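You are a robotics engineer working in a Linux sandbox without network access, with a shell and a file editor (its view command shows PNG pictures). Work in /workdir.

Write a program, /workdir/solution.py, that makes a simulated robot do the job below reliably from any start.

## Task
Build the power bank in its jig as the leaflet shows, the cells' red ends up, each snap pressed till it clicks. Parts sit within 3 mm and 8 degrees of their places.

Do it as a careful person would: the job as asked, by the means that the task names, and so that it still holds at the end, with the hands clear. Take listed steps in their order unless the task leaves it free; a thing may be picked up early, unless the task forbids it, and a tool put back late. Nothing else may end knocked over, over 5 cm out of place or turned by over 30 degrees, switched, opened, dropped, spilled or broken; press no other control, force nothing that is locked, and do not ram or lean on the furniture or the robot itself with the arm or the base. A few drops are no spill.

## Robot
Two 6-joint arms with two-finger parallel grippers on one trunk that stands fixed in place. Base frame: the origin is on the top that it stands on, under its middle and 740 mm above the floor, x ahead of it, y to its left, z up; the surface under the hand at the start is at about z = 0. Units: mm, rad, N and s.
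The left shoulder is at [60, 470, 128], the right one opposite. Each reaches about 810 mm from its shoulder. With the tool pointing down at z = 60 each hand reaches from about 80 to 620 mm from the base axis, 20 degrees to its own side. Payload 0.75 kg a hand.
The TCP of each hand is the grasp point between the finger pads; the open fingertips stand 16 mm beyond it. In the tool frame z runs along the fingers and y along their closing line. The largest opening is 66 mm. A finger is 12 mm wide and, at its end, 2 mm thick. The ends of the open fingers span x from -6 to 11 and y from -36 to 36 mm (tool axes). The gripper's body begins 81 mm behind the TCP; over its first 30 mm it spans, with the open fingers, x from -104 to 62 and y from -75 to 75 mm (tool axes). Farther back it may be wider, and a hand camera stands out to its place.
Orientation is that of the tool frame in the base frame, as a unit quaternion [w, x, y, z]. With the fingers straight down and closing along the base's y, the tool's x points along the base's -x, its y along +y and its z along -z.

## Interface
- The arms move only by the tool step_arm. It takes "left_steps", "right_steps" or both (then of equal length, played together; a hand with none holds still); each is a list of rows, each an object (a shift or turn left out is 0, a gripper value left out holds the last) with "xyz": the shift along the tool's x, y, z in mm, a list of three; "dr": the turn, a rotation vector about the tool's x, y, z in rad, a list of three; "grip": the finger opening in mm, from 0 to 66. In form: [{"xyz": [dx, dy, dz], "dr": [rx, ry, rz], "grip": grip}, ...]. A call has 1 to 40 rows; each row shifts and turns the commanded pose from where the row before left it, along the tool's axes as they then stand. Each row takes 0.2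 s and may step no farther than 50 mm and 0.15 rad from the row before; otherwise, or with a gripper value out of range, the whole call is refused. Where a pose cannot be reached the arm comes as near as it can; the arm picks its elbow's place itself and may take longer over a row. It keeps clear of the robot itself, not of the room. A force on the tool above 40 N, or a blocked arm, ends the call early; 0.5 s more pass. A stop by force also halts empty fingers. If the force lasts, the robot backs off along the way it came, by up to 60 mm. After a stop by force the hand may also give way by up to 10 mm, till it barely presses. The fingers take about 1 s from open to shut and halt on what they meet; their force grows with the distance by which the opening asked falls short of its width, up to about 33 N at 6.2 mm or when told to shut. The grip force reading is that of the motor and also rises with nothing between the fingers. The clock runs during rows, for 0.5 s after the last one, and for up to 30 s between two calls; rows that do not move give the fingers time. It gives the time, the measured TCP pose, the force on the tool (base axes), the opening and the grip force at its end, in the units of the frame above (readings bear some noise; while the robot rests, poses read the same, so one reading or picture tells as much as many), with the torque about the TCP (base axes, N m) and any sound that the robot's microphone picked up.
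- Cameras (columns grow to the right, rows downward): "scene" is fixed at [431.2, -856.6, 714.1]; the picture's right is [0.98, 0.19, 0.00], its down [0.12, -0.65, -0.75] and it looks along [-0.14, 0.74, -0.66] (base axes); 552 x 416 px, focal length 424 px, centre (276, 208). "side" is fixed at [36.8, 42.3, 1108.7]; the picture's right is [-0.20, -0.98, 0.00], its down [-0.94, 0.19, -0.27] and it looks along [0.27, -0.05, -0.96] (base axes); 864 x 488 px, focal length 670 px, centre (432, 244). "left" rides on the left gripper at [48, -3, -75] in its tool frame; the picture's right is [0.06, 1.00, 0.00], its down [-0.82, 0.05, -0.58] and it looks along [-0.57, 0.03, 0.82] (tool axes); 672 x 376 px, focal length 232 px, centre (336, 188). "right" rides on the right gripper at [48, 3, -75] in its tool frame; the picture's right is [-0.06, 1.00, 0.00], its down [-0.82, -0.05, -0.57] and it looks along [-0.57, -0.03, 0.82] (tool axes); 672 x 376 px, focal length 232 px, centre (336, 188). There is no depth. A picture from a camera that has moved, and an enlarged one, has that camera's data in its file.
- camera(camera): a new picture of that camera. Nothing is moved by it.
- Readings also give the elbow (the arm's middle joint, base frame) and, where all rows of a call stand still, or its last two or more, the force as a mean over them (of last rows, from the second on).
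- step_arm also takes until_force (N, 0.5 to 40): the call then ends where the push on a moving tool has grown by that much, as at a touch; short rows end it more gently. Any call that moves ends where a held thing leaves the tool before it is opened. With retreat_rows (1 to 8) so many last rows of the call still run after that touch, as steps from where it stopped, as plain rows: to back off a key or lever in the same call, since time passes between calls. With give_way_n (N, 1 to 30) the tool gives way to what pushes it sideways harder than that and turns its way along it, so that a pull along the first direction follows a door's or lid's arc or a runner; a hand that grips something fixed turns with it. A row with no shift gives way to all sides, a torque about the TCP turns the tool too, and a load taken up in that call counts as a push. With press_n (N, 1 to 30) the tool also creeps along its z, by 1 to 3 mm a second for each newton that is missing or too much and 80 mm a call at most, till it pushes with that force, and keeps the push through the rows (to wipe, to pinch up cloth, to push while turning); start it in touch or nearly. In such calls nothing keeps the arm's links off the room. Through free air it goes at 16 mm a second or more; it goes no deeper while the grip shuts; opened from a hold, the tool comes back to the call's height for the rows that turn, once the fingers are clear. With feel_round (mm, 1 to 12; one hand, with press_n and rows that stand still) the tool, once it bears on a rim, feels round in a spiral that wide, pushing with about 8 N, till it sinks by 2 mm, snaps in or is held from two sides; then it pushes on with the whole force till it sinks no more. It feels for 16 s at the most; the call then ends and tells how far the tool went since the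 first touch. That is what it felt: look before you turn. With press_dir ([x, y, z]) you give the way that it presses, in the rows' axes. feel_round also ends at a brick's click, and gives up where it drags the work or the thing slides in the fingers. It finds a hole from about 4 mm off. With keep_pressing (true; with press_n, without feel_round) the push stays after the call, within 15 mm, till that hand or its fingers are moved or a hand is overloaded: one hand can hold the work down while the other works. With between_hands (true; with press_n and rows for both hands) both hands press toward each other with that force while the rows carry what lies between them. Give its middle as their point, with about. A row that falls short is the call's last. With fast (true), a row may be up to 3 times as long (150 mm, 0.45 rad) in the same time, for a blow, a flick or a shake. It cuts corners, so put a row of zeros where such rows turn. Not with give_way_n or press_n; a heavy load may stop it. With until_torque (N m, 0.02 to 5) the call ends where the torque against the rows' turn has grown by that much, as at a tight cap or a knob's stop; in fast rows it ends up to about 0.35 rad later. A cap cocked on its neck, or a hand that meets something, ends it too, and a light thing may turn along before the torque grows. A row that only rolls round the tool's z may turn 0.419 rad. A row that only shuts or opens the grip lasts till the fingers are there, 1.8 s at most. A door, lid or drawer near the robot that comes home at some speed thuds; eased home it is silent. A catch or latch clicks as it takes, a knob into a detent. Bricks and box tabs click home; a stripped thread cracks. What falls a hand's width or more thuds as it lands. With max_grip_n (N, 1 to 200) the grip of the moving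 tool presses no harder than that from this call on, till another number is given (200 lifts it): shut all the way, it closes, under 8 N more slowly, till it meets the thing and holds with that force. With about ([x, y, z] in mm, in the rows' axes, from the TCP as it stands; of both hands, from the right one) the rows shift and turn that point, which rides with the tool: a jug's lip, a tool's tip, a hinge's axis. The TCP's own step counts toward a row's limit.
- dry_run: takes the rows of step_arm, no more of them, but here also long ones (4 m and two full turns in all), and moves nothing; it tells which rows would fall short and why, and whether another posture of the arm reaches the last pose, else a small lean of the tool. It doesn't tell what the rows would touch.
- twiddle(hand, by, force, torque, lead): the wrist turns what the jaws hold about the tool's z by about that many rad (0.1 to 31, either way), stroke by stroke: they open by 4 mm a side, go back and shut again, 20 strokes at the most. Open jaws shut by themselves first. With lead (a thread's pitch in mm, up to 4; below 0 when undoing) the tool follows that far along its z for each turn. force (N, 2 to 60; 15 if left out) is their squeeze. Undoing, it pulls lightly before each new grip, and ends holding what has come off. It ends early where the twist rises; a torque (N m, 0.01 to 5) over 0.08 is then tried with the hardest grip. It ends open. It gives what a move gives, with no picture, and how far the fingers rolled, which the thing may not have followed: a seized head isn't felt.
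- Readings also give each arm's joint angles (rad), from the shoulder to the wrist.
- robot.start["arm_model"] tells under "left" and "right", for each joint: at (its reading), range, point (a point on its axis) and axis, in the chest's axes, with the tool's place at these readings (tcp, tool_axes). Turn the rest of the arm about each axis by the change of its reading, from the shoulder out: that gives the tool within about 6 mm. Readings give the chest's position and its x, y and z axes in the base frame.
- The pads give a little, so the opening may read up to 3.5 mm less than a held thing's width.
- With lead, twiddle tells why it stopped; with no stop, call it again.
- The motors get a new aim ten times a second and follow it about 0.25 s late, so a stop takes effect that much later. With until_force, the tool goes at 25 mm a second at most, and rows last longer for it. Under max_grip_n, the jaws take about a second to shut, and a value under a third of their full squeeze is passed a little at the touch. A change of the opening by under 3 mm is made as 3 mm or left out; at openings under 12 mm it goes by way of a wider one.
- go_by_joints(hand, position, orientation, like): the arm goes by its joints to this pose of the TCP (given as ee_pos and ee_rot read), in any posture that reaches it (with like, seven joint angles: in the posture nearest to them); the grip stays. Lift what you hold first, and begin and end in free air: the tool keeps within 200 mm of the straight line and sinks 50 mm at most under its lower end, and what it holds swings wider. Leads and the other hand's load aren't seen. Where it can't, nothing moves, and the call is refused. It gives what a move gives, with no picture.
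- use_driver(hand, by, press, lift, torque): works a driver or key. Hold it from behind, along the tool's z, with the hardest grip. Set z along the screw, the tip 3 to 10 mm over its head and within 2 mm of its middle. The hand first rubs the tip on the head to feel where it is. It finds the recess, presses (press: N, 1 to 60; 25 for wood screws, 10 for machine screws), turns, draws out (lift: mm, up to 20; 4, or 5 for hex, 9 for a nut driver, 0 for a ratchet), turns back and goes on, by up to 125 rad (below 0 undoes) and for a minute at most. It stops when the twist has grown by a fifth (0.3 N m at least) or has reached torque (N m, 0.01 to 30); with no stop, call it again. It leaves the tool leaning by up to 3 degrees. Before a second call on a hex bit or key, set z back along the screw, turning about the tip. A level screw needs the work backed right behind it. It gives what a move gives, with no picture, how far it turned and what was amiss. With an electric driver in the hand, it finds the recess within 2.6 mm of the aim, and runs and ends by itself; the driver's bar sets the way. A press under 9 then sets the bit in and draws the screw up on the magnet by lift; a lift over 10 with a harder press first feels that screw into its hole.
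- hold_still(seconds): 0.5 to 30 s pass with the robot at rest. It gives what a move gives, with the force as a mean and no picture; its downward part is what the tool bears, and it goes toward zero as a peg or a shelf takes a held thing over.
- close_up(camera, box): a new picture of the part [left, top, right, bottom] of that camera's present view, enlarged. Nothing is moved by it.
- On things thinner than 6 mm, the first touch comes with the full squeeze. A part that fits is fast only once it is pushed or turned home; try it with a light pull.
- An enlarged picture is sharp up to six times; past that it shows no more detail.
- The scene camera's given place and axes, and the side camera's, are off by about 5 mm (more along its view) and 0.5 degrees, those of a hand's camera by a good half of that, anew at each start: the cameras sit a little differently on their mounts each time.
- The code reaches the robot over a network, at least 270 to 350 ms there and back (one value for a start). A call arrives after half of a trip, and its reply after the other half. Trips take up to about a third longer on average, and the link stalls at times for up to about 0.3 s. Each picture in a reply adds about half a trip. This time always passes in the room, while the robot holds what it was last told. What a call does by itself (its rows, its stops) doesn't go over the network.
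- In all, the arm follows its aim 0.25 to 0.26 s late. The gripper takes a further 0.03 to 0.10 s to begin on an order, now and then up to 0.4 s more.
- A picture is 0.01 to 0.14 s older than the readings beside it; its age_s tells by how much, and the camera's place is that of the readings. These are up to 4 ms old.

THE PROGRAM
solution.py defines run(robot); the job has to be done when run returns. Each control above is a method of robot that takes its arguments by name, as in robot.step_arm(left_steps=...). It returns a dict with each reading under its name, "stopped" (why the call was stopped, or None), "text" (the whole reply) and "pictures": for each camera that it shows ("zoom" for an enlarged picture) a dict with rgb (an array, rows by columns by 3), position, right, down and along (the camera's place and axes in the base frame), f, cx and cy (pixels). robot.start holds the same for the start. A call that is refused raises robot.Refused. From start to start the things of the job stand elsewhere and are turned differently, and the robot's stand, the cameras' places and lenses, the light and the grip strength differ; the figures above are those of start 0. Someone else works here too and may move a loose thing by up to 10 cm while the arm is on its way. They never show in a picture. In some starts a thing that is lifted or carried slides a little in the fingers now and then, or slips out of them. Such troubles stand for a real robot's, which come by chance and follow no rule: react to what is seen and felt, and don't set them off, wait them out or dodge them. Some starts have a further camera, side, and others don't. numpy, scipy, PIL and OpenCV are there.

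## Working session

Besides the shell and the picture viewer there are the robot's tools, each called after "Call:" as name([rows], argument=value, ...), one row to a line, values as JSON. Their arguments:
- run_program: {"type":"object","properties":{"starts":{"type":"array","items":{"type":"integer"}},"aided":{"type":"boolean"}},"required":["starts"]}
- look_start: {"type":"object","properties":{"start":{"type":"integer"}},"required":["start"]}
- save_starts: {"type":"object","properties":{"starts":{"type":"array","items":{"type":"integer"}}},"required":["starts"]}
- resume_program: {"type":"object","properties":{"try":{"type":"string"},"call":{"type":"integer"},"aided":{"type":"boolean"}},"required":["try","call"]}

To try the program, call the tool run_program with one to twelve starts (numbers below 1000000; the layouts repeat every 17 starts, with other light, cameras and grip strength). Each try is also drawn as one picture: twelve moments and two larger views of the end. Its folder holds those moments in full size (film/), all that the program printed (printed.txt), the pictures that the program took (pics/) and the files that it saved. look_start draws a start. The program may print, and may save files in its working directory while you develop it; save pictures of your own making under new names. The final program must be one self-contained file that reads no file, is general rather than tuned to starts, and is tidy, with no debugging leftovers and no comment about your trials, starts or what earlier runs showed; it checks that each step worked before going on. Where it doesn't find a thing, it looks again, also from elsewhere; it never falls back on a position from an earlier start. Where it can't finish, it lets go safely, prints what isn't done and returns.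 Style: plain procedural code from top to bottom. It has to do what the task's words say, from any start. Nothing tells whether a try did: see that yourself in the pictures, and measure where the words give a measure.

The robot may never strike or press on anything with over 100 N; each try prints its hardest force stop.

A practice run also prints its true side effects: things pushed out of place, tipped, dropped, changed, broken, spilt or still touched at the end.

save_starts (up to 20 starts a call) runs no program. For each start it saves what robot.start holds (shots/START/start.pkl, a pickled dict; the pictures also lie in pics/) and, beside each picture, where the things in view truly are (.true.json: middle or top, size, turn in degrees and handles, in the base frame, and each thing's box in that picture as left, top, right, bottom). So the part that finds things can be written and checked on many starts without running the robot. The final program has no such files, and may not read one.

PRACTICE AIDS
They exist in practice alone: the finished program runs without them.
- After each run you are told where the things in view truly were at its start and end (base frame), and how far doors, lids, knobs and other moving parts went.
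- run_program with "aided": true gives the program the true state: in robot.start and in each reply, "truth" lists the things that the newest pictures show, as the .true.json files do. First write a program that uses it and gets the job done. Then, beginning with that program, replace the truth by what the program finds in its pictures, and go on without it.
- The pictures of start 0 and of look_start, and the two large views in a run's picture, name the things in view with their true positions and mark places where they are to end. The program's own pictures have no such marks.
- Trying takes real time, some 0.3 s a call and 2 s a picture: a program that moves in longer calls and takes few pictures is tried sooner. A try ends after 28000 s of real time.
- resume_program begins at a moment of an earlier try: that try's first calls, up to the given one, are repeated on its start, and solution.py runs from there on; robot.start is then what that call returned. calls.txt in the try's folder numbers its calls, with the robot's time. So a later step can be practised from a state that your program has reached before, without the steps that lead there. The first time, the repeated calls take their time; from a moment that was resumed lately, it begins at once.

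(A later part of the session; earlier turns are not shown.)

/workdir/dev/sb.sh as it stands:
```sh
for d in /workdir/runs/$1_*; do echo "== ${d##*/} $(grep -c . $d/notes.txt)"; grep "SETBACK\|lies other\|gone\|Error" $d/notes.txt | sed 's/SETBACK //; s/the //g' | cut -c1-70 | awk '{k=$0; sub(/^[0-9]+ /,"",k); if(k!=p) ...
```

Call:
run_program(starts=[117,127,128,129,130,131,132,133,134,135,136,137], aided=true)

```text
start 117: the program ran to its end; ended at 1365 s after 716 calls; force stops 0; side effects: none; picture: runs/031_start117/film.png
truly, at the start (base frame, mm): round cell middle [550.0, 306.0, 33.0], turned -45.0 degrees; round cell middle [243.0, 79.0, 33.0], turned 40.0 degrees; round cell middle [493.0, 77.0, 33.0], turned 143.0 degrees; round cell middle [157.0, 7.0, 33.0], turned -159.0 degrees; round cell middle [213.0, 144.0, 33.0], turned -172.0 degrees; round cell middle [384.0, 156.0, 33.0], turned -13.0 degrees; round cell middle [110.0, 190.0, 33.0], turned 123.0 degrees; round cell middle [195.0, 28.0, 33.0], turned -12.0 degrees; lower cell spacer middle [415.0, 76.0, 13.0], turned -54.0 degrees; upper cell spacer middle [396.0, 469.0, 11.0], turned -117.0 degrees; contact plate middle [367.0, -98.0, 14.0], turned -90.0 degrees; charging circuit middle [183.0, -207.0, 8.0], turned -178.0 degrees; charge display middle [293.0, -67.0, 18.0], turned -90.0 degrees; torch emitter middle [293.0, -117.0, 18.0], turned -90.0 degrees; blue sleeve middle [502.0, -201.0, 28.0], turned 70.0 degrees; top cap middle [231.0, -358.0, 8.0], turned 26.0 degrees
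truly, at the end (base frame, mm): round cell middle [326.0, 39.0, 42.0], turned -142.0 degrees; round cell middle [304.0, 82.0, 42.0], turned 41.0 degrees; round cell middle [326.0, 17.0, 42.0], turned 116.0 degrees; round cell middle [304.0, 17.0, 42.0], turned -139.0 degrees; round cell middle [304.0, 39.0, 42.0], turned 167.0 degrees; round cell middle [325.0, 82.0, 42.0], turned 40.0 degrees; round cell middle [304.0, 60.0, 42.0], turned 116.0 degrees; round cell middle [325.0, 60.0, 42.0], turned -4.0 degrees; lower cell spacer middle [315.0, 50.0, 23.0], turned -90.0 degrees; upper cell spacer middle [315.0, 49.0, 74.0], turned 90.0 degrees; contact plate middle [315.0, 49.0, 80.0], turned -90.0 degrees; charging circuit middle [315.0, 49.0, 89.0], turned -90.0 degrees; charge display middle [322.0, 36.0, 89.0], turned -90.0 degrees; torch emitter middle [303.0, 30.0, 89.0], turned -105.0 degrees; blue sleeve middle [315.0, 49.0, 58.0], turned -90.0 degrees; top cap middle [315.0, 49.0, 102.0], turned -90.0 degrees
ALL DONE
wall 1570 cpu 95

start 127: the program ran to its end; ended at 1312 s after 738 calls; force stops 1, the hardest at 40 N; side effects: none; picture: runs/031_start127/film.png
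truly, at the start (base frame, mm): round cell middle [63.0, 92.0, 33.0], turned 79.0 degrees; round cell middle [157.0, -70.0, 33.0], turned 67.0 degrees; round cell middle [92.0, -24.0, 33.0], turned -12.0 degrees; round cell middle [367.0, -88.0, 33.0], turned -42.0 degrees; round cell middle [466.0, 108.0, 33.0], turned 28.0 degrees; round cell middle [387.0, 7.0, 33.0], turned -155.0 degrees; round cell middle [108.0, 238.0, 33.0], turned 170.0 degrees; round cell middle [399.0, 186.0, 33.0], turned 124.0 degrees; lower cell spacer middle [488.0, 324.0, 13.0], turned -18.0 degrees; upper cell spacer middle [392.0, 242.0, 11.0], turned 176.0 degrees; contact plate middle [299.0, -227.0, 14.0], turned -91.0 degrees; charging circuit middle [139.0, -193.0, 8.0], turned 48.0 degrees; charge display middle [225.0, -195.0, 18.0], turned -91.0 degrees; torch emitter middle [225.0, -245.0, 18.0], turned -91.0 degrees; blue sleeve middle [421.0, -204.0, 28.0], turned -151.0 degrees; top cap middle [387.0, -487.0, 8.0], turned 63.0 degrees
truly, at the end (base frame, mm): round cell middle [255.0, -81.0, 42.0], turned 40.0 degrees; round cell middle [255.0, -38.0, 42.0], turned 81.0 degrees; round cell middle [255.0, -17.0, 42.0], turned -62.0 degrees; round cell middle [255.0, -60.0, 42.0], turned 0.0 degrees; round cell middle [276.0, -81.0, 42.0], turned 7.0 degrees; round cell middle [276.0, -17.0, 42.0], turned 161.0 degrees; round cell middle [276.0, -38.0, 42.0], turned 169.0 degrees; round cell middle [276.0, -59.0, 42.0], turned 100.0 degrees; upper cell spacer middle [265.0, -49.0, 74.0], turned 90.0 degrees; contact plate middle [266.0, -48.0, 80.0], turned -90.0 degrees; charging circuit middle [266.0, -48.0, 89.0], turned -89.0 degrees; charge display middle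 [273.0, -61.0, 89.0], turned -89.0 degrees; torch emitter middle [254.0, -67.0, 89.0], turned -119.0 degrees; blue sleeve middle [266.0, -49.0, 58.0], turned 90.0 degrees; top cap middle [266.0, -49.0, 102.0], turned -90.0 degrees; power knob middle [266.0, -85.0, 112.0], turned -52.0 degrees
ALL DONE
wall 1647 cpu 101

start 128: the program ran to its end; ended at 1225 s after 694 calls; force stops 0; side effects: none; picture: runs/031_start128/film.png
truly, at the start (base frame, mm): round cell middle [149.0, 271.0, 33.0], turned -28.0 degrees; round cell middle [384.0, 64.0, 33.0], turned 59.0 degrees; round cell middle [297.0, 108.0, 9.0], turned 178.0 degrees; round cell middle [419.0, 166.0, 33.0], turned 156.0 degrees; round cell middle [280.0, 411.0, 33.0], turned -13.0 degrees; round cell middle [158.0, 137.0, 33.0], turned -64.0 degrees; round cell middle [360.0, 142.0, 33.0], turned 61.0 degrees; round cell middle [126.0, -25.0, 33.0], turned 138.0 degrees; lower cell spacer middle [450.0, -8.0, 13.0], turned 86.0 degrees; upper cell spacer middle [408.0, 256.0, 11.0], turned 128.0 degrees; contact plate middle [316.0, -166.0, 14.0], turned -90.0 degrees; charging circuit middle [407.0, -132.0, 8.0], turned -44.0 degrees; charge display middle [242.0, -135.0, 18.0], turned -90.0 degrees; torch emitter middle [242.0, -185.0, 18.0], turned -90.0 degrees; blue sleeve middle [434.0, -405.0, 28.0], turned -144.0 degrees; top cap middle [172.0, -311.0, 11.0], turned 146.0 degrees
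truly, at the end (base frame, mm): round cell middle [254.0, 31.0, 42.0], turned -14.0 degrees; round cell middle [275.0, -11.0, 42.0], turned 59.0 degrees; round cell middle [275.0, -33.0, 42.0], turned -73.0 degrees; round cell middle [275.0, 10.0, 42.0], turned 91.0 degrees; round cell middle [254.0, 10.0, 42.0], turned -85.0 degrees; round cell middle [253.0, -33.0, 42.0], turned -65.0 degrees; round cell middle [275.0, 32.0, 42.0], turned 131.0 degrees; round cell middle [254.0, -12.0, 42.0], turned 152.0 degrees; lower cell spacer middle [264.0, -1.0, 23.0], turned 90.0 degrees; upper cell spacer middle [264.0, -1.0, 74.0], turned 90.0 degrees; contact plate middle [263.0, -2.0, 80.0], turned -90.0 degrees; charging circuit middle [263.0, -2.0, 89.0], turned -91.0 degrees; charge display middle [270.0, -15.0, 89.0], turned -91.0 degrees; blue sleeve middle [264.0, -1.0, 58.0], turned -90.0 degrees; top cap middle [264.0, -1.0, 102.0], turned -90.0 degrees; power knob middle [264.0, -37.0, 112.0], turned -128.0 degrees
ALL DONE
wall 1492 cpu 101

start 129: the program ran to its end; ended at 1281 s after 691 calls; force stops 0; side effects: none; picture: runs/031_start129/film.png
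truly, at the start (base frame, mm): round cell middle [406.0, 207.0, 33.0], turned -15.0 degrees; round cell middle [472.0, -110.0, 33.0], turned 77.0 degrees; round cell middle [401.0, 386.0, 33.0], turned -58.0 degrees; round cell middle [396.0, 320.0, 33.0], turned -88.0 degrees; round cell middle [282.0, 71.0, 33.0], turned 102.0 degrees; round cell middle [397.0, 108.0, 33.0], turned -31.0 degrees; round cell middle [406.0, 40.0, 33.0], turned -85.0 degrees; round cell middle [213.0, 4.0, 33.0], turned 31.0 degrees; lower cell spacer middle [495.0, 16.0, 13.0], turned 33.0 degrees; upper cell spacer middle [508.0, 252.0, 11.0], turned -72.0 degrees; contact plate middle [375.0, -260.0, 14.0], turned -91.0 degrees; charging circuit middle [226.0, -161.0, 8.0], turned 123.0 degrees; charge display middle [301.0, -228.0, 18.0], turned -91.0 degrees; torch emitter middle [301.0, -278.0, 18.0], turned -91.0 degrees; blue sleeve middle [495.0, -244.0, 28.0], turned -5.0 degrees; top cap middle [88.0, -246.0, 8.0], turned -122.0 degrees
truly, at the end (base frame, mm): round cell middle [326.0, -18.0, 42.0], turned -28.0 degrees; round cell middle [304.0, -40.0, 42.0], turned 119.0 degrees; round cell middle [326.0, -61.0, 42.0], turned -99.0 degrees; round cell middle [326.0, -39.0, 42.0], turned -116.0 degrees; round cell middle [305.0, -61.0, 42.0], turned 128.0 degrees; round cell middle [327.0, -82.0, 42.0], turned -39.0 degrees; round cell middle [305.0, -83.0, 42.0], turned -36.0 degrees; round cell middle [304.0, -18.0, 42.0], turned 12.0 degrees; lower cell spacer middle [315.0, -50.0, 23.0], turned 91.0 degrees; upper cell spacer middle [315.0, -50.0, 74.0], turned -89.0 degrees; contact plate middle [315.0, -50.0, 80.0], turned -89.0 degrees; charging circuit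 middle [315.0, -50.0, 89.0], turned -89.0 degrees; charge display middle [322.0, -63.0, 89.0], turned -89.0 degrees; torch emitter middle [303.0, -69.0, 89.0], turned -89.0 degrees; blue sleeve middle [315.0, -50.0, 58.0], turned -90.0 degrees; top cap middle [315.0, -50.0, 102.0], turned -89.0 degrees
ALL DONE
wall 1536 cpu 99

start 130: the program ran to its end; ended at 1342 s after 748 calls; force stops 0; side effects: none; picture: runs/031_start130/film.png
truly, at the start (base frame, mm): round cell middle [471.0, 179.0, 33.0], turned -72.0 degrees; round cell middle [498.0, 291.0, 33.0], turned 148.0 degrees; round cell middle [372.0, 59.0, 33.0], turned -104.0 degrees; round cell middle [420.0, 7.0, 33.0], turned -123.0 degrees; round cell middle [468.0, -118.0, 33.0], turned -168.0 degrees; round cell middle [409.0, -106.0, 33.0], turned 21.0 degrees; round cell middle [384.0, 158.0, 33.0], turned -40.0 degrees; round cell middle [169.0, -149.0, 33.0], turned -28.0 degrees; lower cell spacer middle [140.0, 208.0, 13.0], turned -12.0 degrees; upper cell spacer middle [438.0, 379.0, 11.0], turned 98.0 degrees; contact plate middle [366.0, -216.0, 14.0], turned -90.0 degrees; charging circuit middle [204.0, -373.0, 8.0], turned -66.0 degrees; charge display middle [292.0, -184.0, 18.0], turned -90.0 degrees; torch emitter middle [292.0, -234.0, 18.0], turned -90.0 degrees; blue sleeve middle [509.0, -312.0, 28.0], turned -13.0 degrees; top cap middle [320.0, -477.0, 8.0], turned 40.0 degrees
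truly, at the end (base frame, mm): round cell middle [325.0, -83.0, 42.0], turned -115.0 degrees; round cell middle [325.0, -40.0, 42.0], turned 90.0 degrees; round cell middle [325.0, -61.0, 42.0], turned -119.0 degrees; round cell middle [304.0, -82.0, 42.0], turned -101.0 degrees; round cell middle [304.0, -61.0, 42.0], turned -114.0 degrees; round cell middle [304.0, -40.0, 42.0], turned 74.0 degrees; round cell middle [325.0, -18.0, 42.0], turned -29.0 degrees; round cell middle [304.0, -18.0, 42.0], turned -41.0 degrees; lower cell spacer middle [315.0, -50.0, 23.0], turned -90.0 degrees; upper cell spacer middle [314.0, -50.0, 74.0], turned 90.0 degrees; contact plate middle [315.0, -50.0, 80.0], turned -90.0 degrees; charging circuit middle [315.0, -50.0, 89.0], turned -90.0 degrees; charge display middle [322.0, -63.0, 89.0], turned -91.0 degrees; torch emitter middle [303.0, -69.0, 89.0], turned -121.0 degrees; blue sleeve middle [315.0, -50.0, 58.0], turned -90.0 degrees; top cap middle [314.0, -50.0, 102.0], turned -90.0 degrees
ALL DONE
wall 1627 cpu 102

start 131: the program ran to its end; ended at 1457 s after 828 calls; force stops 0; side effects: none; picture: runs/031_start131/film.png
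truly, at the start (base frame, mm): round cell middle [190.0, 362.0, 33.0], turned -103.0 degrees; round cell middle [191.0, 143.0, 33.0], turned 18.0 degrees; round cell middle [178.0, -142.0, 33.0], turned 51.0 degrees; round cell middle [213.0, -72.0, 33.0], turned 121.0 degrees; round cell middle [482.0, -25.0, 33.0], turned -127.0 degrees; round cell middle [215.0, 104.0, 33.0], turned -155.0 degrees; round cell middle [403.0, -39.0, 33.0], turned 29.0 degrees; round cell middle [419.0, -115.0, 33.0], turned -126.0 degrees; lower cell spacer middle [401.0, 372.0, 13.0], turned 54.0 degrees; upper cell spacer middle [437.0, 146.0, 11.0], turned 160.0 degrees; contact plate middle [366.0, -216.0, 14.0], turned -90.0 degrees; charging circuit middle [197.0, -323.0, 8.0], turned -17.0 degrees; charge display middle [292.0, -184.0, 18.0], turned -90.0 degrees; torch emitter middle [292.0, -234.0, 18.0], turned -90.0 degrees; blue sleeve middle [328.0, -479.0, 28.0], turned -153.0 degrees; top cap middle [478.0, -331.0, 8.0], turned -13.0 degrees
truly, at the end (base frame, mm): round cell middle [326.0, -83.0, 42.0], turned 80.0 degrees; round cell middle [325.0, -40.0, 42.0], turned 32.0 degrees; round cell middle [304.0, -18.0, 42.0], turned 47.0 degrees; round cell middle [304.0, -40.0, 42.0], turned 142.0 degrees; round cell middle [326.0, -61.0, 42.0], turned -97.0 degrees; round cell middle [326.0, -18.0, 42.0], turned 149.0 degrees; round cell middle [304.0, -83.0, 42.0], turned 73.0 degrees; round cell middle [304.0, -61.0, 42.0], turned -81.0 degrees; lower cell spacer middle [315.0, -51.0, 23.0], turned -90.0 degrees; upper cell spacer middle [315.0, -50.0, 74.0], turned 90.0 degrees; contact plate middle [315.0, -50.0, 80.0], turned -90.0 degrees; charging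 circuit middle [315.0, -50.0, 89.0], turned -90.0 degrees; charge display middle [322.0, -63.0, 89.0], turned -90.0 degrees; torch emitter middle [303.0, -69.0, 89.0], turned -120.0 degrees; blue sleeve middle [315.0, -50.0, 58.0], turned -90.0 degrees; top cap middle [315.0, -50.0, 102.0], turned -90.0 degrees
ALL DONE
wall 1809 cpu 114

start 132: the program ran to its end; ended at 1153 s after 658 calls; force stops 0; side effects: none; picture: runs/031_start132/film.png
truly, at the start (base frame, mm): round cell middle [527.0, 254.0, 33.0], turned -50.0 degrees; round cell middle [87.0, 168.0, 33.0], turned -136.0 degrees; round cell middle [409.0, -148.0, 33.0], turned -146.0 degrees; round cell middle [187.0, -78.0, 33.0], turned -95.0 degrees; round cell middle [436.0, 155.0, 33.0], turned -96.0 degrees; round cell middle [269.0, -213.0, 12.0], turned -154.0 degrees; round cell middle [340.0, 56.0, 33.0], turned -173.0 degrees; round cell middle [175.0, -11.0, 33.0], turned -165.0 degrees; lower cell spacer middle [386.0, -20.0, 13.0], turned 95.0 degrees; upper cell spacer middle [346.0, 285.0, 11.0], turned -2.0 degrees; contact plate middle [314.0, -286.0, 14.0], turned -87.0 degrees; charging circuit middle [361.0, -218.0, 10.0], turned -4.0 degrees; charge display middle [239.0, -258.0, 18.0], turned -87.0 degrees; torch emitter middle [242.0, -308.0, 18.0], turned -87.0 degrees; blue sleeve middle [496.0, -481.0, 28.0], turned -13.0 degrees; top cap middle [112.0, -197.0, 8.0], turned -89.0 degrees
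truly, at the end (base frame, mm): round cell middle [276.0, -89.0, 42.0], turned -84.0 degrees; round cell middle [276.0, -67.0, 42.0], turned -127.0 degrees; round cell middle [254.0, -110.0, 42.0], turned -98.0 degrees; round cell middle [254.0, -67.0, 42.0], turned -100.0 degrees; round cell middle [276.0, -110.0, 42.0], turned -115.0 degrees; round cell middle [277.0, -132.0, 42.0], turned 124.0 degrees; round cell middle [255.0, -132.0, 42.0], turned -151.0 degrees; round cell middle [254.0, -88.0, 42.0], turned -146.0 degrees; lower cell spacer middle [265.0, -99.0, 23.0], turned 90.0 degrees; upper cell spacer middle [265.0, -99.0, 74.0], turned 90.0 degrees; contact plate middle [266.0, -99.0, 80.0], turned -89.0 degrees; charging circuit middle [266.0, -99.0, 89.0], turned -90.0 degrees; charge display middle [273.0, -112.0, 89.0], turned -90.0 degrees; blue sleeve middle [265.0, -99.0, 58.0], turned -90.0 degrees; top cap middle [265.0, -99.0, 102.0], turned -90.0 degrees; power knob middle [266.0, -135.0, 112.0], turned -41.0 degrees
ALL DONE
wall 1455 cpu 96

start 133: the program ran to its end; ended at 1461 s after 759 calls; force stops 0; side effects: none; picture: runs/031_start133/film.png
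truly, at the start (base frame, mm): round cell middle [287.0, 69.0, 33.0], turned -92.0 degrees; round cell middle [320.0, 109.0, 33.0], turned -91.0 degrees; round cell middle [424.0, 257.0, 33.0], turned -70.0 degrees; round cell middle [378.0, 124.0, 33.0], turned -86.0 degrees; round cell middle [117.0, -44.0, 33.0], turned 29.0 degrees; round cell middle [129.0, 38.0, 33.0], turned -70.0 degrees; round cell middle [403.0, 175.0, 33.0], turned 16.0 degrees; round cell middle [123.0, 276.0, 33.0], turned 53.0 degrees; lower cell spacer middle [33.0, 126.0, 13.0], turned -22.0 degrees; upper cell spacer middle [205.0, 356.0, 11.0], turned -160.0 degrees; contact plate middle [300.0, -248.0, 14.0], turned -85.0 degrees; charging circuit middle [419.0, -165.0, 8.0], turned 109.0 degrees; charge display middle [224.0, -224.0, 18.0], turned -85.0 degrees; torch emitter middle [228.0, -273.0, 18.0], turned -85.0 degrees; blue sleeve middle [-43.0, -196.0, 28.0], turned 47.0 degrees; top cap middle [380.0, 30.0, 8.0], turned -36.0 degrees
truly, at the end (base frame, mm): round cell middle [204.0, -82.0, 42.0], turned -92.0 degrees; round cell middle [225.0, -39.0, 42.0], turned -124.0 degrees; round cell middle [225.0, -17.0, 42.0], turned -67.0 degrees; round cell middle [225.0, -81.0, 42.0], turned -109.0 degrees; round cell middle [204.0, -17.0, 42.0], turned 28.0 degrees; round cell middle [204.0, -39.0, 42.0], turned -53.0 degrees; round cell middle [225.0, -60.0, 42.0], turned -30.0 degrees; round cell middle [204.0, -60.0, 42.0], turned 64.0 degrees; lower cell spacer middle [215.0, -49.0, 23.0], turned -90.0 degrees; upper cell spacer middle [214.0, -49.0, 74.0], turned -90.0 degrees; contact plate middle [214.0, -49.0, 80.0], turned -90.0 degrees; charging circuit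 middle [214.0, -49.0, 89.0], turned -91.0 degrees; charge display middle [220.0, -62.0, 89.0], turned -90.0 degrees; torch emitter middle [201.0, -67.0, 89.0], turned -99.0 degrees; blue sleeve middle [214.0, -50.0, 58.0], turned -90.0 degrees; top cap middle [214.0, -50.0, 102.0], turned -90.0 degrees
ALL DONE
wall 1688 cpu 115

start 134: the program ran to its end; ended at 1328 s after 724 calls; force stops 0; side effects: none; picture: runs/031_start134/film.png
truly, at the start (base frame, mm): round cell middle [550.0, 306.0, 33.0], turned -45.0 degrees; round cell middle [243.0, 79.0, 33.0], turned 40.0 degrees; round cell middle [493.0, 77.0, 33.0], turned 143.0 degrees; round cell middle [157.0, 7.0, 33.0], turned -159.0 degrees; round cell middle [213.0, 144.0, 33.0], turned -172.0 degrees; round cell middle [384.0, 156.0, 33.0], turned -13.0 degrees; round cell middle [110.0, 190.0, 33.0], turned 123.0 degrees; round cell middle [195.0, 28.0, 33.0], turned -12.0 degrees; lower cell spacer middle [415.0, 76.0, 13.0], turned -54.0 degrees; upper cell spacer middle [396.0, 469.0, 11.0], turned -117.0 degrees; contact plate middle [367.0, -98.0, 14.0], turned -90.0 degrees; charging circuit middle [183.0, -207.0, 8.0], turned -178.0 degrees; charge display middle [293.0, -67.0, 18.0], turned -90.0 degrees; torch emitter middle [293.0, -117.0, 18.0], turned -90.0 degrees; blue sleeve middle [502.0, -201.0, 28.0], turned 70.0 degrees; top cap middle [231.0, -358.0, 8.0], turned 26.0 degrees
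truly, at the end (base frame, mm): round cell middle [326.0, 60.0, 42.0], turned -96.0 degrees; round cell middle [304.0, 60.0, 42.0], turned 23.0 degrees; round cell middle [325.0, 17.0, 42.0], turned 129.0 degrees; round cell middle [325.0, 38.0, 42.0], turned -140.0 degrees; round cell middle [304.0, 18.0, 42.0], turned 167.0 degrees; round cell middle [325.0, 81.0, 42.0], turned 48.0 degrees; round cell middle [304.0, 81.0, 42.0], turned 147.0 degrees; round cell middle [304.0, 39.0, 42.0], turned -6.0 degrees; lower cell spacer middle [315.0, 50.0, 23.0], turned -90.0 degrees; upper cell spacer middle [315.0, 50.0, 74.0], turned 90.0 degrees; contact plate middle [314.0, 49.0, 80.0], turned -90.0 degrees; charging circuit middle [314.0, 49.0, 89.0], turned -89.0 degrees; charge display middle [321.0, 37.0, 89.0], turned -89.0 degrees; torch emitter middle [302.0, 30.0, 89.0], turned -110.0 degrees; blue sleeve middle [314.0, 49.0, 58.0], turned -90.0 degrees; top cap middle [314.0, 49.0, 102.0], turned -90.0 degrees
ALL DONE
wall 1597 cpu 96

start 135: the program ran to its end; ended at 1916 s after 952 calls; force stops 0; side effects: none; picture: runs/031_start135/film.png
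truly, at the start (base frame, mm): round cell middle [205.0, 206.0, 33.0], turned 27.0 degrees; round cell middle [364.0, 177.0, 33.0], turned -171.0 degrees; round cell middle [123.0, -35.0, 33.0], turned 49.0 degrees; round cell middle [373.0, 235.0, 33.0], turned -82.0 degrees; round cell middle [403.0, 185.0, 33.0], turned -57.0 degrees; round cell middle [161.0, 279.0, 33.0], turned 69.0 degrees; round cell middle [148.0, 86.0, 33.0], turned -43.0 degrees; round cell middle [373.0, 354.0, 33.0], turned -18.0 degrees; lower cell spacer middle [457.0, 368.0, 13.0], turned -80.0 degrees; upper cell spacer middle [423.0, 75.0, 11.0], turned 90.0 degrees; contact plate middle [337.0, -95.0, 14.0], turned -90.0 degrees; charging circuit middle [163.0, -240.0, 8.0], turned -20.0 degrees; charge display middle [264.0, -63.0, 18.0], turned -90.0 degrees; torch emitter middle [263.0, -113.0, 18.0], turned -90.0 degrees; blue sleeve middle [483.0, -229.0, 28.0], turned -110.0 degrees; top cap middle [337.0, -214.0, 14.0], turned -90.0 degrees
truly, at the end (base frame, mm): round cell middle [254.0, 88.0, 42.0], turned 6.0 degrees; round cell middle [254.0, 110.0, 42.0], turned 108.0 degrees; round cell middle [276.0, 67.0, 42.0], turned 77.0 degrees; round cell middle [276.0, 110.0, 42.0], turned -98.0 degrees; round cell middle [276.0, 89.0, 42.0], turned -71.0 degrees; round cell middle [255.0, 67.0, 42.0], turned 35.0 degrees; round cell middle [276.0, 132.0, 42.0], turned 49.0 degrees; round cell middle [254.0, 131.0, 42.0], turned -62.0 degrees; lower cell spacer middle [265.0, 99.0, 23.0], turned -89.0 degrees; upper cell spacer middle [265.0, 99.0, 74.0], turned 90.0 degrees; contact plate middle [328.0, 79.0, 7.0], turned -91.0 degrees; charging circuit middle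 [163.0, -240.0, 8.0], turned -20.0 degrees; charge display middle [264.0, -63.0, 18.0], turned -90.0 degrees; torch emitter middle [263.0, -113.0, 18.0], turned -90.0 degrees; blue sleeve middle [483.0, -229.0, 28.0], turned -110.0 degrees; top cap middle [337.0, -214.0, 14.0], turned -90.0 degrees
FAILED there is no way to move the contact plate
wall 1747 cpu 198

start 136: the program ran to its end; ended at 1293 s after 727 calls; force stops 0; side effects: none; picture: runs/031_start136/film.png
truly, at the start (base frame, mm): round cell middle [364.0, 40.0, 33.0], turned 65.0 degrees; round cell middle [174.0, -38.0, 33.0], turned 133.0 degrees; round cell middle [113.0, -165.0, 33.0], turned 7.0 degrees; round cell middle [354.0, -38.0, 33.0], turned 136.0 degrees; round cell middle [336.0, 125.0, 33.0], turned -76.0 degrees; round cell middle [294.0, 343.0, 33.0], turned 125.0 degrees; round cell middle [552.0, 160.0, 33.0], turned -55.0 degrees; round cell middle [183.0, 5.0, 33.0], turned -178.0 degrees; lower cell spacer middle [423.0, 104.0, 13.0], turned 166.0 degrees; upper cell spacer middle [373.0, 265.0, 11.0], turned -130.0 degrees; contact plate middle [339.0, -266.0, 14.0], turned -84.0 degrees; charging circuit middle [476.0, -296.0, 8.0], turned 67.0 degrees; charge display middle [262.0, -242.0, 18.0], turned -84.0 degrees; torch emitter middle [267.0, -292.0, 18.0], turned -84.0 degrees; blue sleeve middle [511.0, -422.0, 28.0], turned 22.0 degrees; top cap middle [430.0, -48.0, 8.0], turned -85.0 degrees
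truly, at the end (base frame, mm): round cell middle [276.0, -68.0, 42.0], turned 19.0 degrees; round cell middle [254.0, -68.0, 42.0], turned 116.0 degrees; round cell middle [254.0, -89.0, 42.0], turned 23.0 degrees; round cell middle [255.0, -132.0, 42.0], turned 169.0 degrees; round cell middle [276.0, -89.0, 42.0], turned -104.0 degrees; round cell middle [276.0, -111.0, 42.0], turned 72.0 degrees; round cell middle [276.0, -132.0, 42.0], turned -106.0 degrees; round cell middle [255.0, -111.0, 42.0], turned -155.0 degrees; lower cell spacer middle [265.0, -100.0, 23.0], turned 90.0 degrees; upper cell spacer middle [266.0, -100.0, 74.0], turned 90.0 degrees; contact plate middle [266.0, -99.0, 80.0], turned -90.0 degrees; charging circuit middle [266.0, -99.0, 89.0], turned -90.0 degrees; charge display middle [273.0, -112.0, 89.0], turned -91.0 degrees; torch emitter middle [254.0, -118.0, 89.0], turned -31.0 degrees; blue sleeve middle [265.0, -100.0, 58.0], turned -90.0 degrees; top cap middle [265.0, -100.0, 102.0], turned -90.0 degrees
ALL DONE
wall 1534 cpu 96

start 137: the program ran to its end; ended at 1389 s after 739 calls; force stops 0; side effects: none; picture: runs/031_start137/film.png
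truly, at the start (base frame, mm): round cell middle [127.0, 125.0, 33.0], turned -135.0 degrees; round cell middle [137.0, 181.0, 33.0], turned -147.0 degrees; round cell middle [336.0, 215.0, 33.0], turned -125.0 degrees; round cell middle [336.0, -88.0, 33.0], turned -24.0 degrees; round cell middle [461.0, 52.0, 33.0], turned -91.0 degrees; round cell middle [354.0, 25.0, 33.0], turned 5.0 degrees; round cell middle [485.0, -33.0, 33.0], turned -51.0 degrees; round cell middle [436.0, -35.0, 33.0], turned 117.0 degrees; lower cell spacer middle [351.0, 343.0, 13.0], turned 6.0 degrees; upper cell spacer middle [432.0, 180.0, 11.0], turned 141.0 degrees; contact plate middle [310.0, -294.0, 14.0], turned -89.0 degrees; charging circuit middle [343.0, -156.0, 11.0], turned 20.0 degrees; charge display middle [236.0, -264.0, 18.0], turned -89.0 degrees; torch emitter middle [237.0, -314.0, 18.0], turned -89.0 degrees; blue sleeve middle [418.0, -258.0, 28.0], turned -174.0 degrees; top cap middle [141.0, -114.0, 8.0], turned -59.0 degrees
truly, at the end (base frame, mm): round cell middle [255.0, -131.0, 42.0], turned -139.0 degrees; round cell middle [276.0, -88.0, 42.0], turned -123.0 degrees; round cell middle [276.0, -110.0, 42.0], turned -145.0 degrees; round cell middle [255.0, -67.0, 42.0], turned -29.0 degrees; round cell middle [276.0, -131.0, 42.0], turned -121.0 degrees; round cell middle [255.0, -110.0, 42.0], turned 24.0 degrees; round cell middle [276.0, -67.0, 42.0], turned -81.0 degrees; round cell middle [255.0, -88.0, 42.0], turned 164.0 degrees; lower cell spacer middle [266.0, -99.0, 23.0], turned -90.0 degrees; upper cell spacer middle [266.0, -99.0, 74.0], turned 90.0 degrees; contact plate middle [266.0, -98.0, 80.0], turned -90.0 degrees; charging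 circuit middle [266.0, -98.0, 89.0], turned -90.0 degrees; charge display middle [273.0, -111.0, 89.0], turned -90.0 degrees; blue sleeve middle [266.0, -99.0, 58.0], turned -90.0 degrees; top cap middle [266.0, -99.0, 102.0], turned -90.0 degrees; power knob middle [266.0, -135.0, 112.0], turned -35.0 degrees
ALL DONE
wall 1623 cpu 104
```

```bash
cd /workdir && bash dev/sb.sh 031 | cut -c1-260; n=$(grep -n "plan contact" runs/031_start135/notes.txt | head -1 | cut -d: -f1); sed -n "$n,\$p" runs/031_start135/notes.txt | grep -v "candidate.* 0\.[012]" | head -70 | cut -c1-150; grep -n "force" runs/031_start127/notes.txt runs/031_start127/calls.txt | head -5 | cut -c1-200
```

```text
== 031_start117 394

== 031_start127 427
337 upper spacer is not where it was; 607 there is no way to move top cap; 
== 031_start128 406
278 cell slipped out of hand; 
== 031_start129 405
76 lower spacer is not where it was; 
== 031_start130 417
617 there is no way to move top cap; 
== 031_start131 474
660 top cap does not go in; 
== 031_start132 402

== 031_start133 439
79 lower spacer slipped out of hand; 425 contact plate slipped out of hand; 587 sleeve is not where it was; 
== 031_start134 430
317 upper spacer is not where it was; 
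== 031_start135 541
165 cell slipped out of hand; 397 contact plate slipped out of hand; 409 there is no way to move contact plate; 560 contact plate is not to be found; 571 there is no way to move contact plate; 766 contact plate is not to be found; 777 there is no way to move c
== 031_start136 419
544 no clear way for right arm; 
== 031_start137 418

382 plan contact plate right 22.80 seat [22, 23] 0 55
386 sight contact plate 0.78 0.94 [ 1.1 -0.3 -0.2  0.  -0.2  0. ] #95
386 flips [185.8  38.2]
389 sight contact plate 0.77 0.94 [-0.2  0.2 -0.4  0.3  0.1 -0.1] #96
392 gripped 42.80 44 [ 0.2  0.3 -0. ] 32.40
394 held contact plate 0.90 270.04 [ 0.2 -0.1  0.2  0.2 -0.3 -0.1] 4.81 #97
394 plan contact plate right 20.44 seat [22] 4 55
396 held contact plate 0.86 253.32 [-0.   0.   0.1 -0.1 -0.  -0. ] 4.42 #98
397 SETBACK the contact plate slipped out of the hand
405 candidate contact plate 0.76 [333.2  76.6   9.2] 10 #99
409 closer contact plate 0.78 [334.   76.9   9.3] 10 #100
409 SETBACK there is no way to move the contact plate
415 candidate contact plate 0.62 [332.6  76.5   9.5] 10 #101
419 closer contact plate 0.60 [333.3  77.    8.2] 10 #102
419 SETBACK there is no way to move the contact plate
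425 candidate contact plate 0.47 [332.9  77.    9.8] 10 #103
429 closer contact plate 0.45 [334.1  77.2   9.2] 10 #104
429 SETBACK there is no way to move the contact plate
435 candidate contact plate 0.32 [332.7  76.2   9.4] 10 #105
439 closer contact plate 0.29 [334.   76.8   9.2] 10 #106
443 candidate contact plate 0.33 [333.3  77.1   9.2] 10 #107
447 closer contact plate 0.31 [333.2  77.    8.3] 10 #108
469 candidate contact plate 0.51 [310.1  97.9   8.3] 173 #109
473 closer contact plate 0.31 [333.8  77.2   9.2] 11 #110
560 SETBACK the contact plate is not to be found
567 candidate contact plate 0.73 [332.3  76.4   9.1] 10 #111
571 closer contact plate 0.76 [333.8  76.9   9. ] 10 #112
571 SETBACK there is no way to move the contact plate
577 candidate contact plate 0.63 [333.4  76.1   9.5] 10 #113
581 closer contact plate 0.61 [334.1  77.    9.5] 10 #114
581 SETBACK there is no way to move the contact plate
587 candidate contact plate 0.46 [332.5  77.8   9.2] 10 #115
591 closer contact plate 0.48 [333.8  76.7   9.1] 10 #116
591 SETBACK there is no way to move the contact plate
597 candidate contact plate 0.32 [332.8  76.2   9.6] 10 #117
601 closer contact plate 0.31 [333.8  77.    9.4] 10 #118
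605 candidate contact plate 0.32 [333.1  76.5   9.3] 10 #119
609 closer contact plate 0.31 [333.9  77.    9.3] 10 #120
631 candidate contact plate 0.53 [309.4  98.6   9.8] 174 #121
635 closer contact plate 0.51 [312.3  99.7  10.5] 170 #122
635 SETBACK there is no way to move the contact plate
645 candidate contact plate 0.40 [311.6  98.8  10.3] 170 #123
649 closer contact plate 0.29 [333.6  76.9   9.7] 11 #124
657 closer contact plate 0.36 [311.9 101.    9.3] 171 #126
671 candidate contact plate -0.07 [332.5  78.5   8.2] 7
766 SETBACK the contact plate is not to be found
773 candidate contact plate 0.69 [332.5  76.3   8.2] 10 #127
777 closer contact plate 0.76 [333.9  77.1   9.3] 10 #128
777 SETBACK there is no way to move the contact plate
783 candidate contact plate 0.61 [332.8  76.5   9.8] 10 #129
787 closer contact plate 0.63 [334.   76.9   9. ] 10 #130
787 SETBACK there is no way to move the contact plate
793 candidate contact plate 0.48 [332.6  76.7   9.3] 10 #131
797 closer contact plate 0.46 [334.1  77.3   9.5] 10 #132
797 SETBACK there is no way to move the contact plate
803 candidate contact plate 0.32 [333.   76.4   9.4] 10 #133
807 closer contact plate 0.31 [333.8  76.4   9.2] 10 #134
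811 candidate contact plate 0.31 [333.2  76.9   9.4] 10 #135
815 closer contact plate 0.32 [333.4  76.8   8.4] 10 #136
837 candidate contact plate 0.48 [310.4  97.8   8.8] 174 #137
841 closer contact plate 0.32 [333.8  77.2   9.4] 11 #138
928 SETBACK the contact plate is not to be found
935 candidate contact plate 0.72 [332.9  76.7   9.1] 10 #139
939 closer contact plate 0.75 [333.5  76.7   9.3] 10 #140
939 SETBACK there is no way to move the contact plate
945 candidate contact plate 0.62 [333.2  76.7   9.3] 10 #141
949 closer contact plate 0.59 [333.8  76.8   9.1] 10 #142
949 SETBACK there is no way to move the contact plate
949 FAILED there is no way to move the contact plate
```

View /workdir/runs/031_start135/film.png

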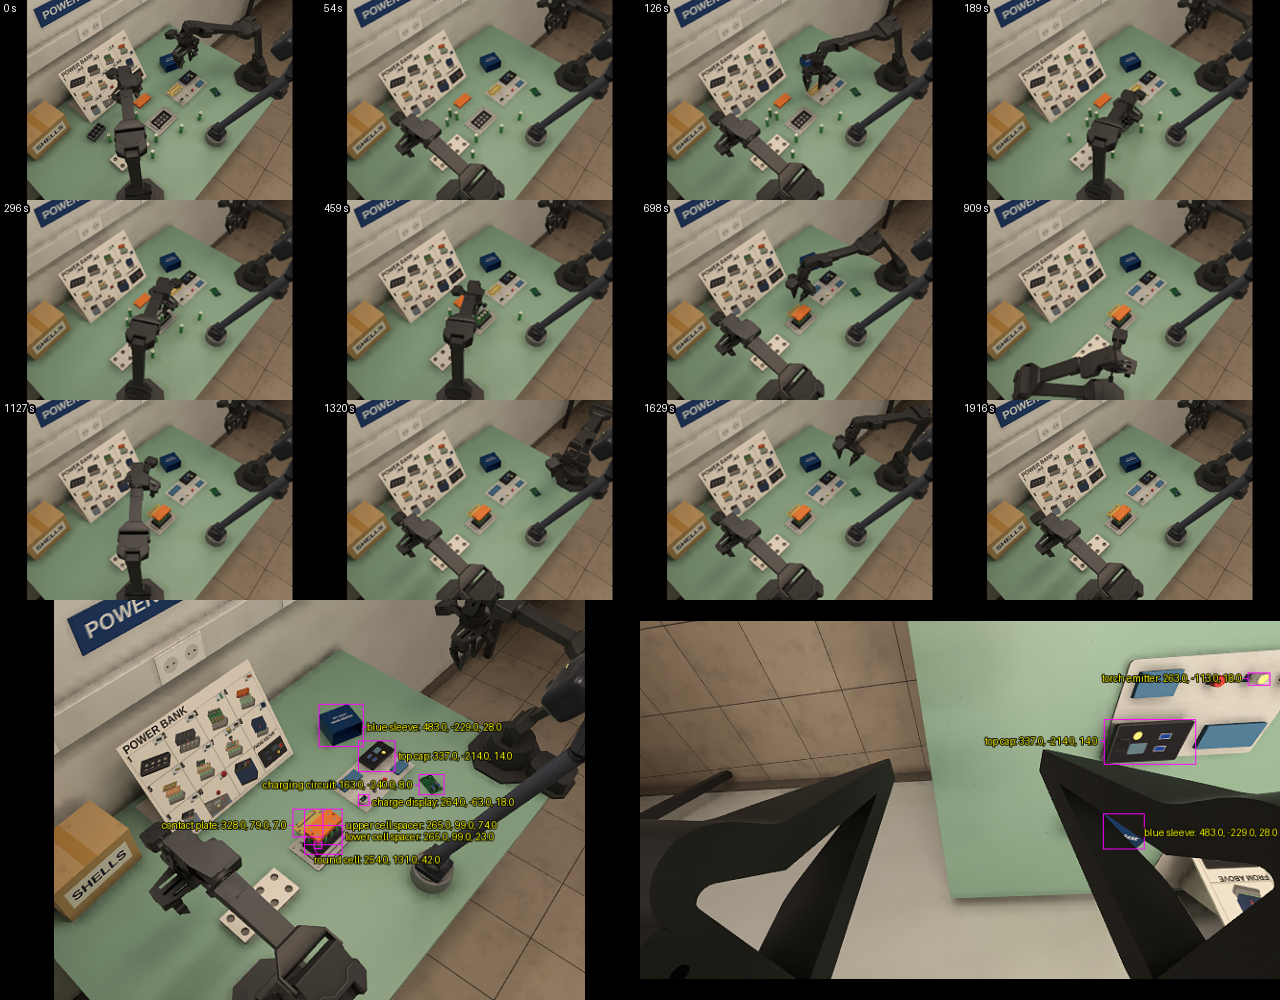

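```bash
cd /workdir && cat dev/ck.py; cat dev/tp.py | head -30; sed -n 1,27p src/65_plan.py; sed -n 52,205p src/65_plan.py
```

```text
# exec this: scene_at('025_start53', step) loads a checkpoint offline
import os; os.chdir('/tmp')
exec(open('/workdir/dev/vis.py').read())
exec(open('/workdir/dev/dev.py').read())
import re
def note(*a,**k):
    if VERBOSE: print(*[_fmt(x) for x in a])
VERBOSE=True
def scene_at(run,step):
    d=glob.glob('/workdir/runs/%s*'%run)[0]
    m=[re.match(r'(\d+) === checkpoint step (\d+) call (\d+) t ([\d.]+)',l) for l in open(d+'/notes.txt')]
    m=[x for x in m if x and int(x[2])==step][0]; n=int(m[3])
    L=pickle.load(open(d+'/log.pkl','rb')); r=[r for _,_,r in L[:n+1] if 'left_ee_pos' in r][-1]; del L
    DEV.robot=Record()
    scene,k,_=_U(open('/workdir/ck/%s.pkl'%_key(r),'rb')).load(); scene.steps=[STEPS[k] for k in scene.todo]
    return scene
import sys,pickle,glob,numpy as np
# tp.py run first last names... : reading and truth per call
d=glob.glob('/workdir/runs/%s*'%sys.argv[1])[0]; L=pickle.load(open(d+'/log.pkl','rb'))
for i in range(int(sys.argv[2]),int(sys.argv[3])+1):
    n,k,r=L[i]; h='left' if 'left_steps' in k or k.get('hand')=='left' else 'right'
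    if h+'_ee_pos' in r and n!='close_up':
        print(i,r[h+'_ee_pos'],r[h+'_force'],[(t['name'][:5],[int(x) for x in t['centre']],t['tilt']) for w in sys.argv[4:] for t in r.get('truth') or [] if w in t['name']],r.get('heard') or '')

# ---------------------------------------------------------------- grasps, and the ways in which parts rest

STANDOFF = 70  # how far back along the fingers the hand looks at a part before it takes it
HALF_TIP = 4.85
TILTS = np.arange(-5, 6) * 11.25 * DEG
HALF_TURN = turn(Z * math.pi)


def pinches(middle, size, depth, margin, offsets=(0,), axes=np.eye(3), faces=range(4), flips=(np.eye(3),), cost=0.0):
    """Grasps across the y of a box, from its top (face 0) and round it.

    The fingertips go so deep into the box, but stay a margin away from the faces that it may rest on.
    """
    holds = []
    for face in faces:
        across, tall = size[::-2] if face % 2 else size[::2]
        for x, tilt, flip in itertools.product([x for x in offsets if abs(x) < max(across / 2 - 10, 1)], TILTS, flips):
            rotation, side = turn(Y * tilt) @ DOWN @ flip, -np.sign(tilt)
            tip = np.array([x - 5 * math.sin(tilt), 0, max(tall / 2 - depth, margin - tall / 2) + HALF_TIP * abs(math.sin(tilt))])
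            if abs(tilt) > 30 * DEG:
                tip[0] -= side * max(side * tip[0] + HALF_TIP * math.cos(tilt) + margin - across / 2, 0)
            pose = frame(middle, axes @ turn(Y * face * math.pi / 2)) @ frame(tip - rotation @ TIP, rotation)
            holds.append(Record(pose=pose, width=size[1], cost=cost + abs(x) / 15, weak=False))
    return holds


    CAP: pinches(Z * 6.75, (100, 57, 13.5), 8.5, 2, (0, -22, 22), flips=BOTH),
    KNOB: pinches(Z * 3.5, (13, 13, 7), 9, 2.3),
}

UPRIGHT, UPSIDE_DOWN = [np.eye(3)], [turn(X * math.pi)]
ON_SIDE, ON_END = ([turn(axis * side * math.pi / 2) for side in (-1, 1)] for axis in (X, Y))
STEADY_RESTS = {LOWER: UPRIGHT + UPSIDE_DOWN + ON_SIDE[:1] + ON_END[:1], UPPER: UPRIGHT + ON_END[:1], PLATE: UPRIGHT,
                CIRCUIT: UPRIGHT, CAP: UPRIGHT, **{model: UPRIGHT + UPSIDE_DOWN + ON_SIDE[:1] for model in (CELL, EMITTER, KNOB)},
                DISPLAY: UPRIGHT + UPSIDE_DOWN + ON_SIDE + ON_END, SLEEVE: UPRIGHT + UPSIDE_DOWN + ON_SIDE[:1] + ON_END[:1]}
FALLEN_RESTS = {**STEADY_RESTS, **{model: UPRIGHT + UPSIDE_DOWN for model in (PLATE, CIRCUIT, CAP)},
                **{model: UPRIGHT + ON_SIDE[:1] + ON_END[:1] for model in (LOWER, SLEEVE)},
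                UPPER: UPRIGHT + UPSIDE_DOWN + ON_SIDE[:1] + ON_END[:1], KNOB: UPRIGHT + ON_SIDE[:1],
                CELL: ON_SIDE[:1] + UPRIGHT + UPSIDE_DOWN}


# ---------------------------------------------------------------- choosing arms, grasps and stops on the way

MOVE_COST = 12


def equivalents(model, pose):
    """The poses in which a part looks as it does in this one."""
    count = min(model.repeats, 24)
    if model.repeats == ROUND and abs(pose[2, 2]) < 0.99:
        pose = pose @ flat(0, 0, 0, math.atan2(pose[2, 1], pose[2, 0]))
    return [pose @ flat(0, 0, 0, 2 * math.pi * k / count) for k in range(count)]


def backed(tool, distance):
    return tool @ frame(-Z * distance)


def make_site(poses, things, rise=25, drops=(0,), gaps=(9, 4.5), least=1.2, item=None, exact=False):
    """A place where a part lies or is to lie; a hand may let go of it from any of the drops, opening by any of the gaps."""
    near = [other for other in things if other is not item and norm(middle_of(other) - poses[0][:3, 3]) < 420 + other.shape.radius]
    return Record(item=item, poses=np.array(poses), things=near, rise=rise, drops=drops, gaps=gaps, least=least, exact=exact)


def strains(arm, holds, site):
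    """A quick measure of how awkward each hold is in each pose (rows) of a site; infinite where it is out of the question."""
    tools = site.poses[:, None] @ np.array([hold.pose for hold in holds])
    along, tips = tools[..., :3, 2], tools[..., 2, 3] + tools[..., 2, :3] @ TIP
    tips -= HALF_TIP * abs(tools[..., 2, 0]) + abs(tools[..., 2, 1]) * [hold.width / 2 for hold in holds]
    wrist = tools[..., :3, 3] - 200 * along - arm.points[1]
    stretch = norm([wrist, wrist + Z * site.rise, wrist - along * STANDOFF], axis=-1).max(0)
    outward, lean = unit(wrist * [1, 1, 0]), np.arccos(np.clip(-along[..., 2], -1, 1))
    cost = ((np.maximum(stretch - 520, 0) / 35) ** 2 + (2 * np.cross(outward, along)[..., 2]) ** 2 + (lean / (31 * DEG)) ** 2
            + 0.5 * (1 + (tools[..., :3, 0] * outward).sum(-1)) + [4 * MOVE_COST * site.exact * hold.weak for hold in holds])
    hopeless = (stretch > 594) | (lean > 60 * DEG) | (norm(wrist[..., :2], axis=-1) < 110) | (tips + site.drops[-1] < -0.5)
    return np.where(hopeless, np.inf, cost)


def crowding(room, drop, site):
    return 9 / (max(room, 0) + 1) - 6 * min(room, 0) + 2 * drop / (site.drops[-1] + 1)


def stance(arm, hold, pose, site):
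    """How an arm holds a part in a pose at a site, with a cost; None if it can't come and go there."""
    lowest, rooms, ample = hand_points(pose @ hold.pose, hold.width + 2 * site.gaps[-1]), [], max(2.5, site.least + 1)
    while len(rooms) < len(site.drops) and max(rooms, default=0) < ample:
        rooms.append(clearance(lowest + Z * site.drops[len(rooms)], site.things, ample))
    room, drop = min(zip(rooms, site.drops), key=lambda choice: crowding(*choice, site))
    tool = raised(pose @ hold.pose, drop)
    joints = joints_for(arm, tool) if room > site.least and lowest[:, 2].min() + drop > -0.5 else None
    if joints is None:
        return None
    away = [joints_for(arm, goal, joints) for goal in (backed(tool, STANDOFF), raised(tool, site.rise - drop))]
    if any(stop is None for stop in away) or min(link_clearance(arm, stop, site.things) for stop in away + [joints]) < 5:
        return None
    best = None
    for gap in site.gaps:
        opening = min(hold.width + 2 * gap, 66)
        points = [hand_points(backed(tool, distance), opening) for distance in (0, 12, 28, 48, STANDOFF)]
        body = points[0][-len(BODY_POINTS):]
        room = min(clearance(body, site.things, 16) - 4, body[:, 2].min() - 6, clearance(np.vstack(points), site.things, 12),
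                   clearance(hand_points(raised(tool, site.rise / 2), hold.width), site.things, 12))
        cost = crowding(room, drop, site) + 4 / max(gap, 2) + 8 * max(abs(joints[5]) - 2.6, 0) + 8 * max(joints[4] - 1.9, 0)
        cost += 6 * max(abs(joints[3]) - 0.8, 0) + 10 * max(0.5 - joints[4], 0) ** 2
        if room > site.least and (best is None or cost < best.cost):
            best = Record(arm=arm, hold=hold, site=site, pose=pose, joints=joints, opening=opening, drop=drop, cost=cost)
    return best


def best_stance(arm, hold, site):
    """The cheapest stance over all poses that are alike at a site; None if there is none."""
    best, awkward = None, strains(arm, [hold], site)[:, 0]
    for k in np.argsort(awkward):
        if awkward[k] + 1 >= (best.cost if best else 80):
            break
        found = stance(arm, hold, site.poses[k], site)
        if found:
            found.cost += awkward[k]
            best = found if best is None or found.cost < best.cost else best
    return best


def free_spots(scene, model, things):
    """Bare places on the table to set a part down: one that suits each arm, and one that suits both."""
    spots = np.array([(x, y, 5.0) for x in range(40, 561, 20) for y in range(-460, 461, 20)])
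    room = np.array([cv2.pointPolygonTest(np.float32(scene.table), spot[:2].tolist(), True) - 20 for spot in spots])
    for item in things:
        outline = cv2.convexHull(np.float32(corners_of(item)[:, :2] if item.shape is not MAST else MAST.solids[0].points[:, :2]))
        room = np.minimum(room, [-cv2.pointPolygonTest(outline, spot[:2].tolist(), True) for spot in spots])
    ease = np.minimum(room - model.radius, 60) / 12 - 100 * (room < model.radius + 10)
    reaches = [norm((spots - arm.points[1])[:, :2], axis=1) for arm in scene.arms]
    scores = [ease - abs(reach - 380) / 40 for reach in reaches + [np.maximum(*reaches)]]
    return [spots[k] * [1, 1, 0] for k in sorted({score.argmax() for score in scores}) if ease[k] > 0]


def stopovers(scene, model, things):
    """Sites on the table at which a part can change hands or grasps."""
    sites = []
    for spot, rotation in itertools.product(free_spots(scene, model, things), STEADY_RESTS[model]):
        repeats = model.repeats if abs(rotation[2, 2]) > 0.9 else 1
        for yaw in np.arange(0, 360 / repeats, 30) * DEG:
            poses = equivalents(model, flat(*spot, yaw) @ resting(model, rotation))
            sites.append(make_site(poses, things, rise=30, gaps=(9,), least=4))
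    return sites


def best_route(options, sources, stops, target, shunned):
    """The first move on the cheapest way from any source to the target, as (cost, stance to take, stance to put).

    options are pairs of an arm and its holds. A source without an item is the hand itself, holding by the first hold.
    Costs are guessed at first, and worked out only for the stances on what seems to be the cheapest way.
    """
    sites, pairs = sources + stops + [target], [(arm, hold) for arm, holds in options for hold in holds]
    costs = np.array([np.concatenate([strains(arm, holds, site).min(0) for arm, holds in options]) + 2.5 for site in sites])
    extra = np.array([MOVE_COST + hold.cost + 4 * shunned.count(hold) for arm, hold in pairs])
    stances = {}
    if sources[0].item is None:
        costs[0], costs[0, 0], stances[0, 0] = np.inf, 0, None
    for _ in range(2500):
        to_go, levels = np.r_[np.full(len(sites) - 1, np.inf), 0], []
        for _ in range(4 if stops else 1):
            landing = (costs + to_go[:, None])[len(sources):]
            through = costs + landing.min(0) + extra
            levels.append((through.argmin(1), landing.argmin(0) + len(sources)))
            to_go = np.r_[through.min(1)[:-1], 0]
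        here, route = to_go[:len(sources)].argmin(), []
        total = to_go[here]
        if total == np.inf:
            break
        for pair_at, site_after in levels[::-1]:
            if here < len(sites) - 1:
                route += [(here, pair_at[here]), (site_after[pair_at[here]], pair_at[here])]
                here = route[-1][0]
        unknown = next((key for key in route if key not in stances), None)
        if unknown is None:
            return total, stances[route[0]], stances[route[1]]
        stances[unknown] = best_stance(*pairs[unknown[1]], sites[unknown[0]])
        costs[unknown] = stances[unknown].cost if stances[unknown] else np.inf
    return math.inf, None, None
```

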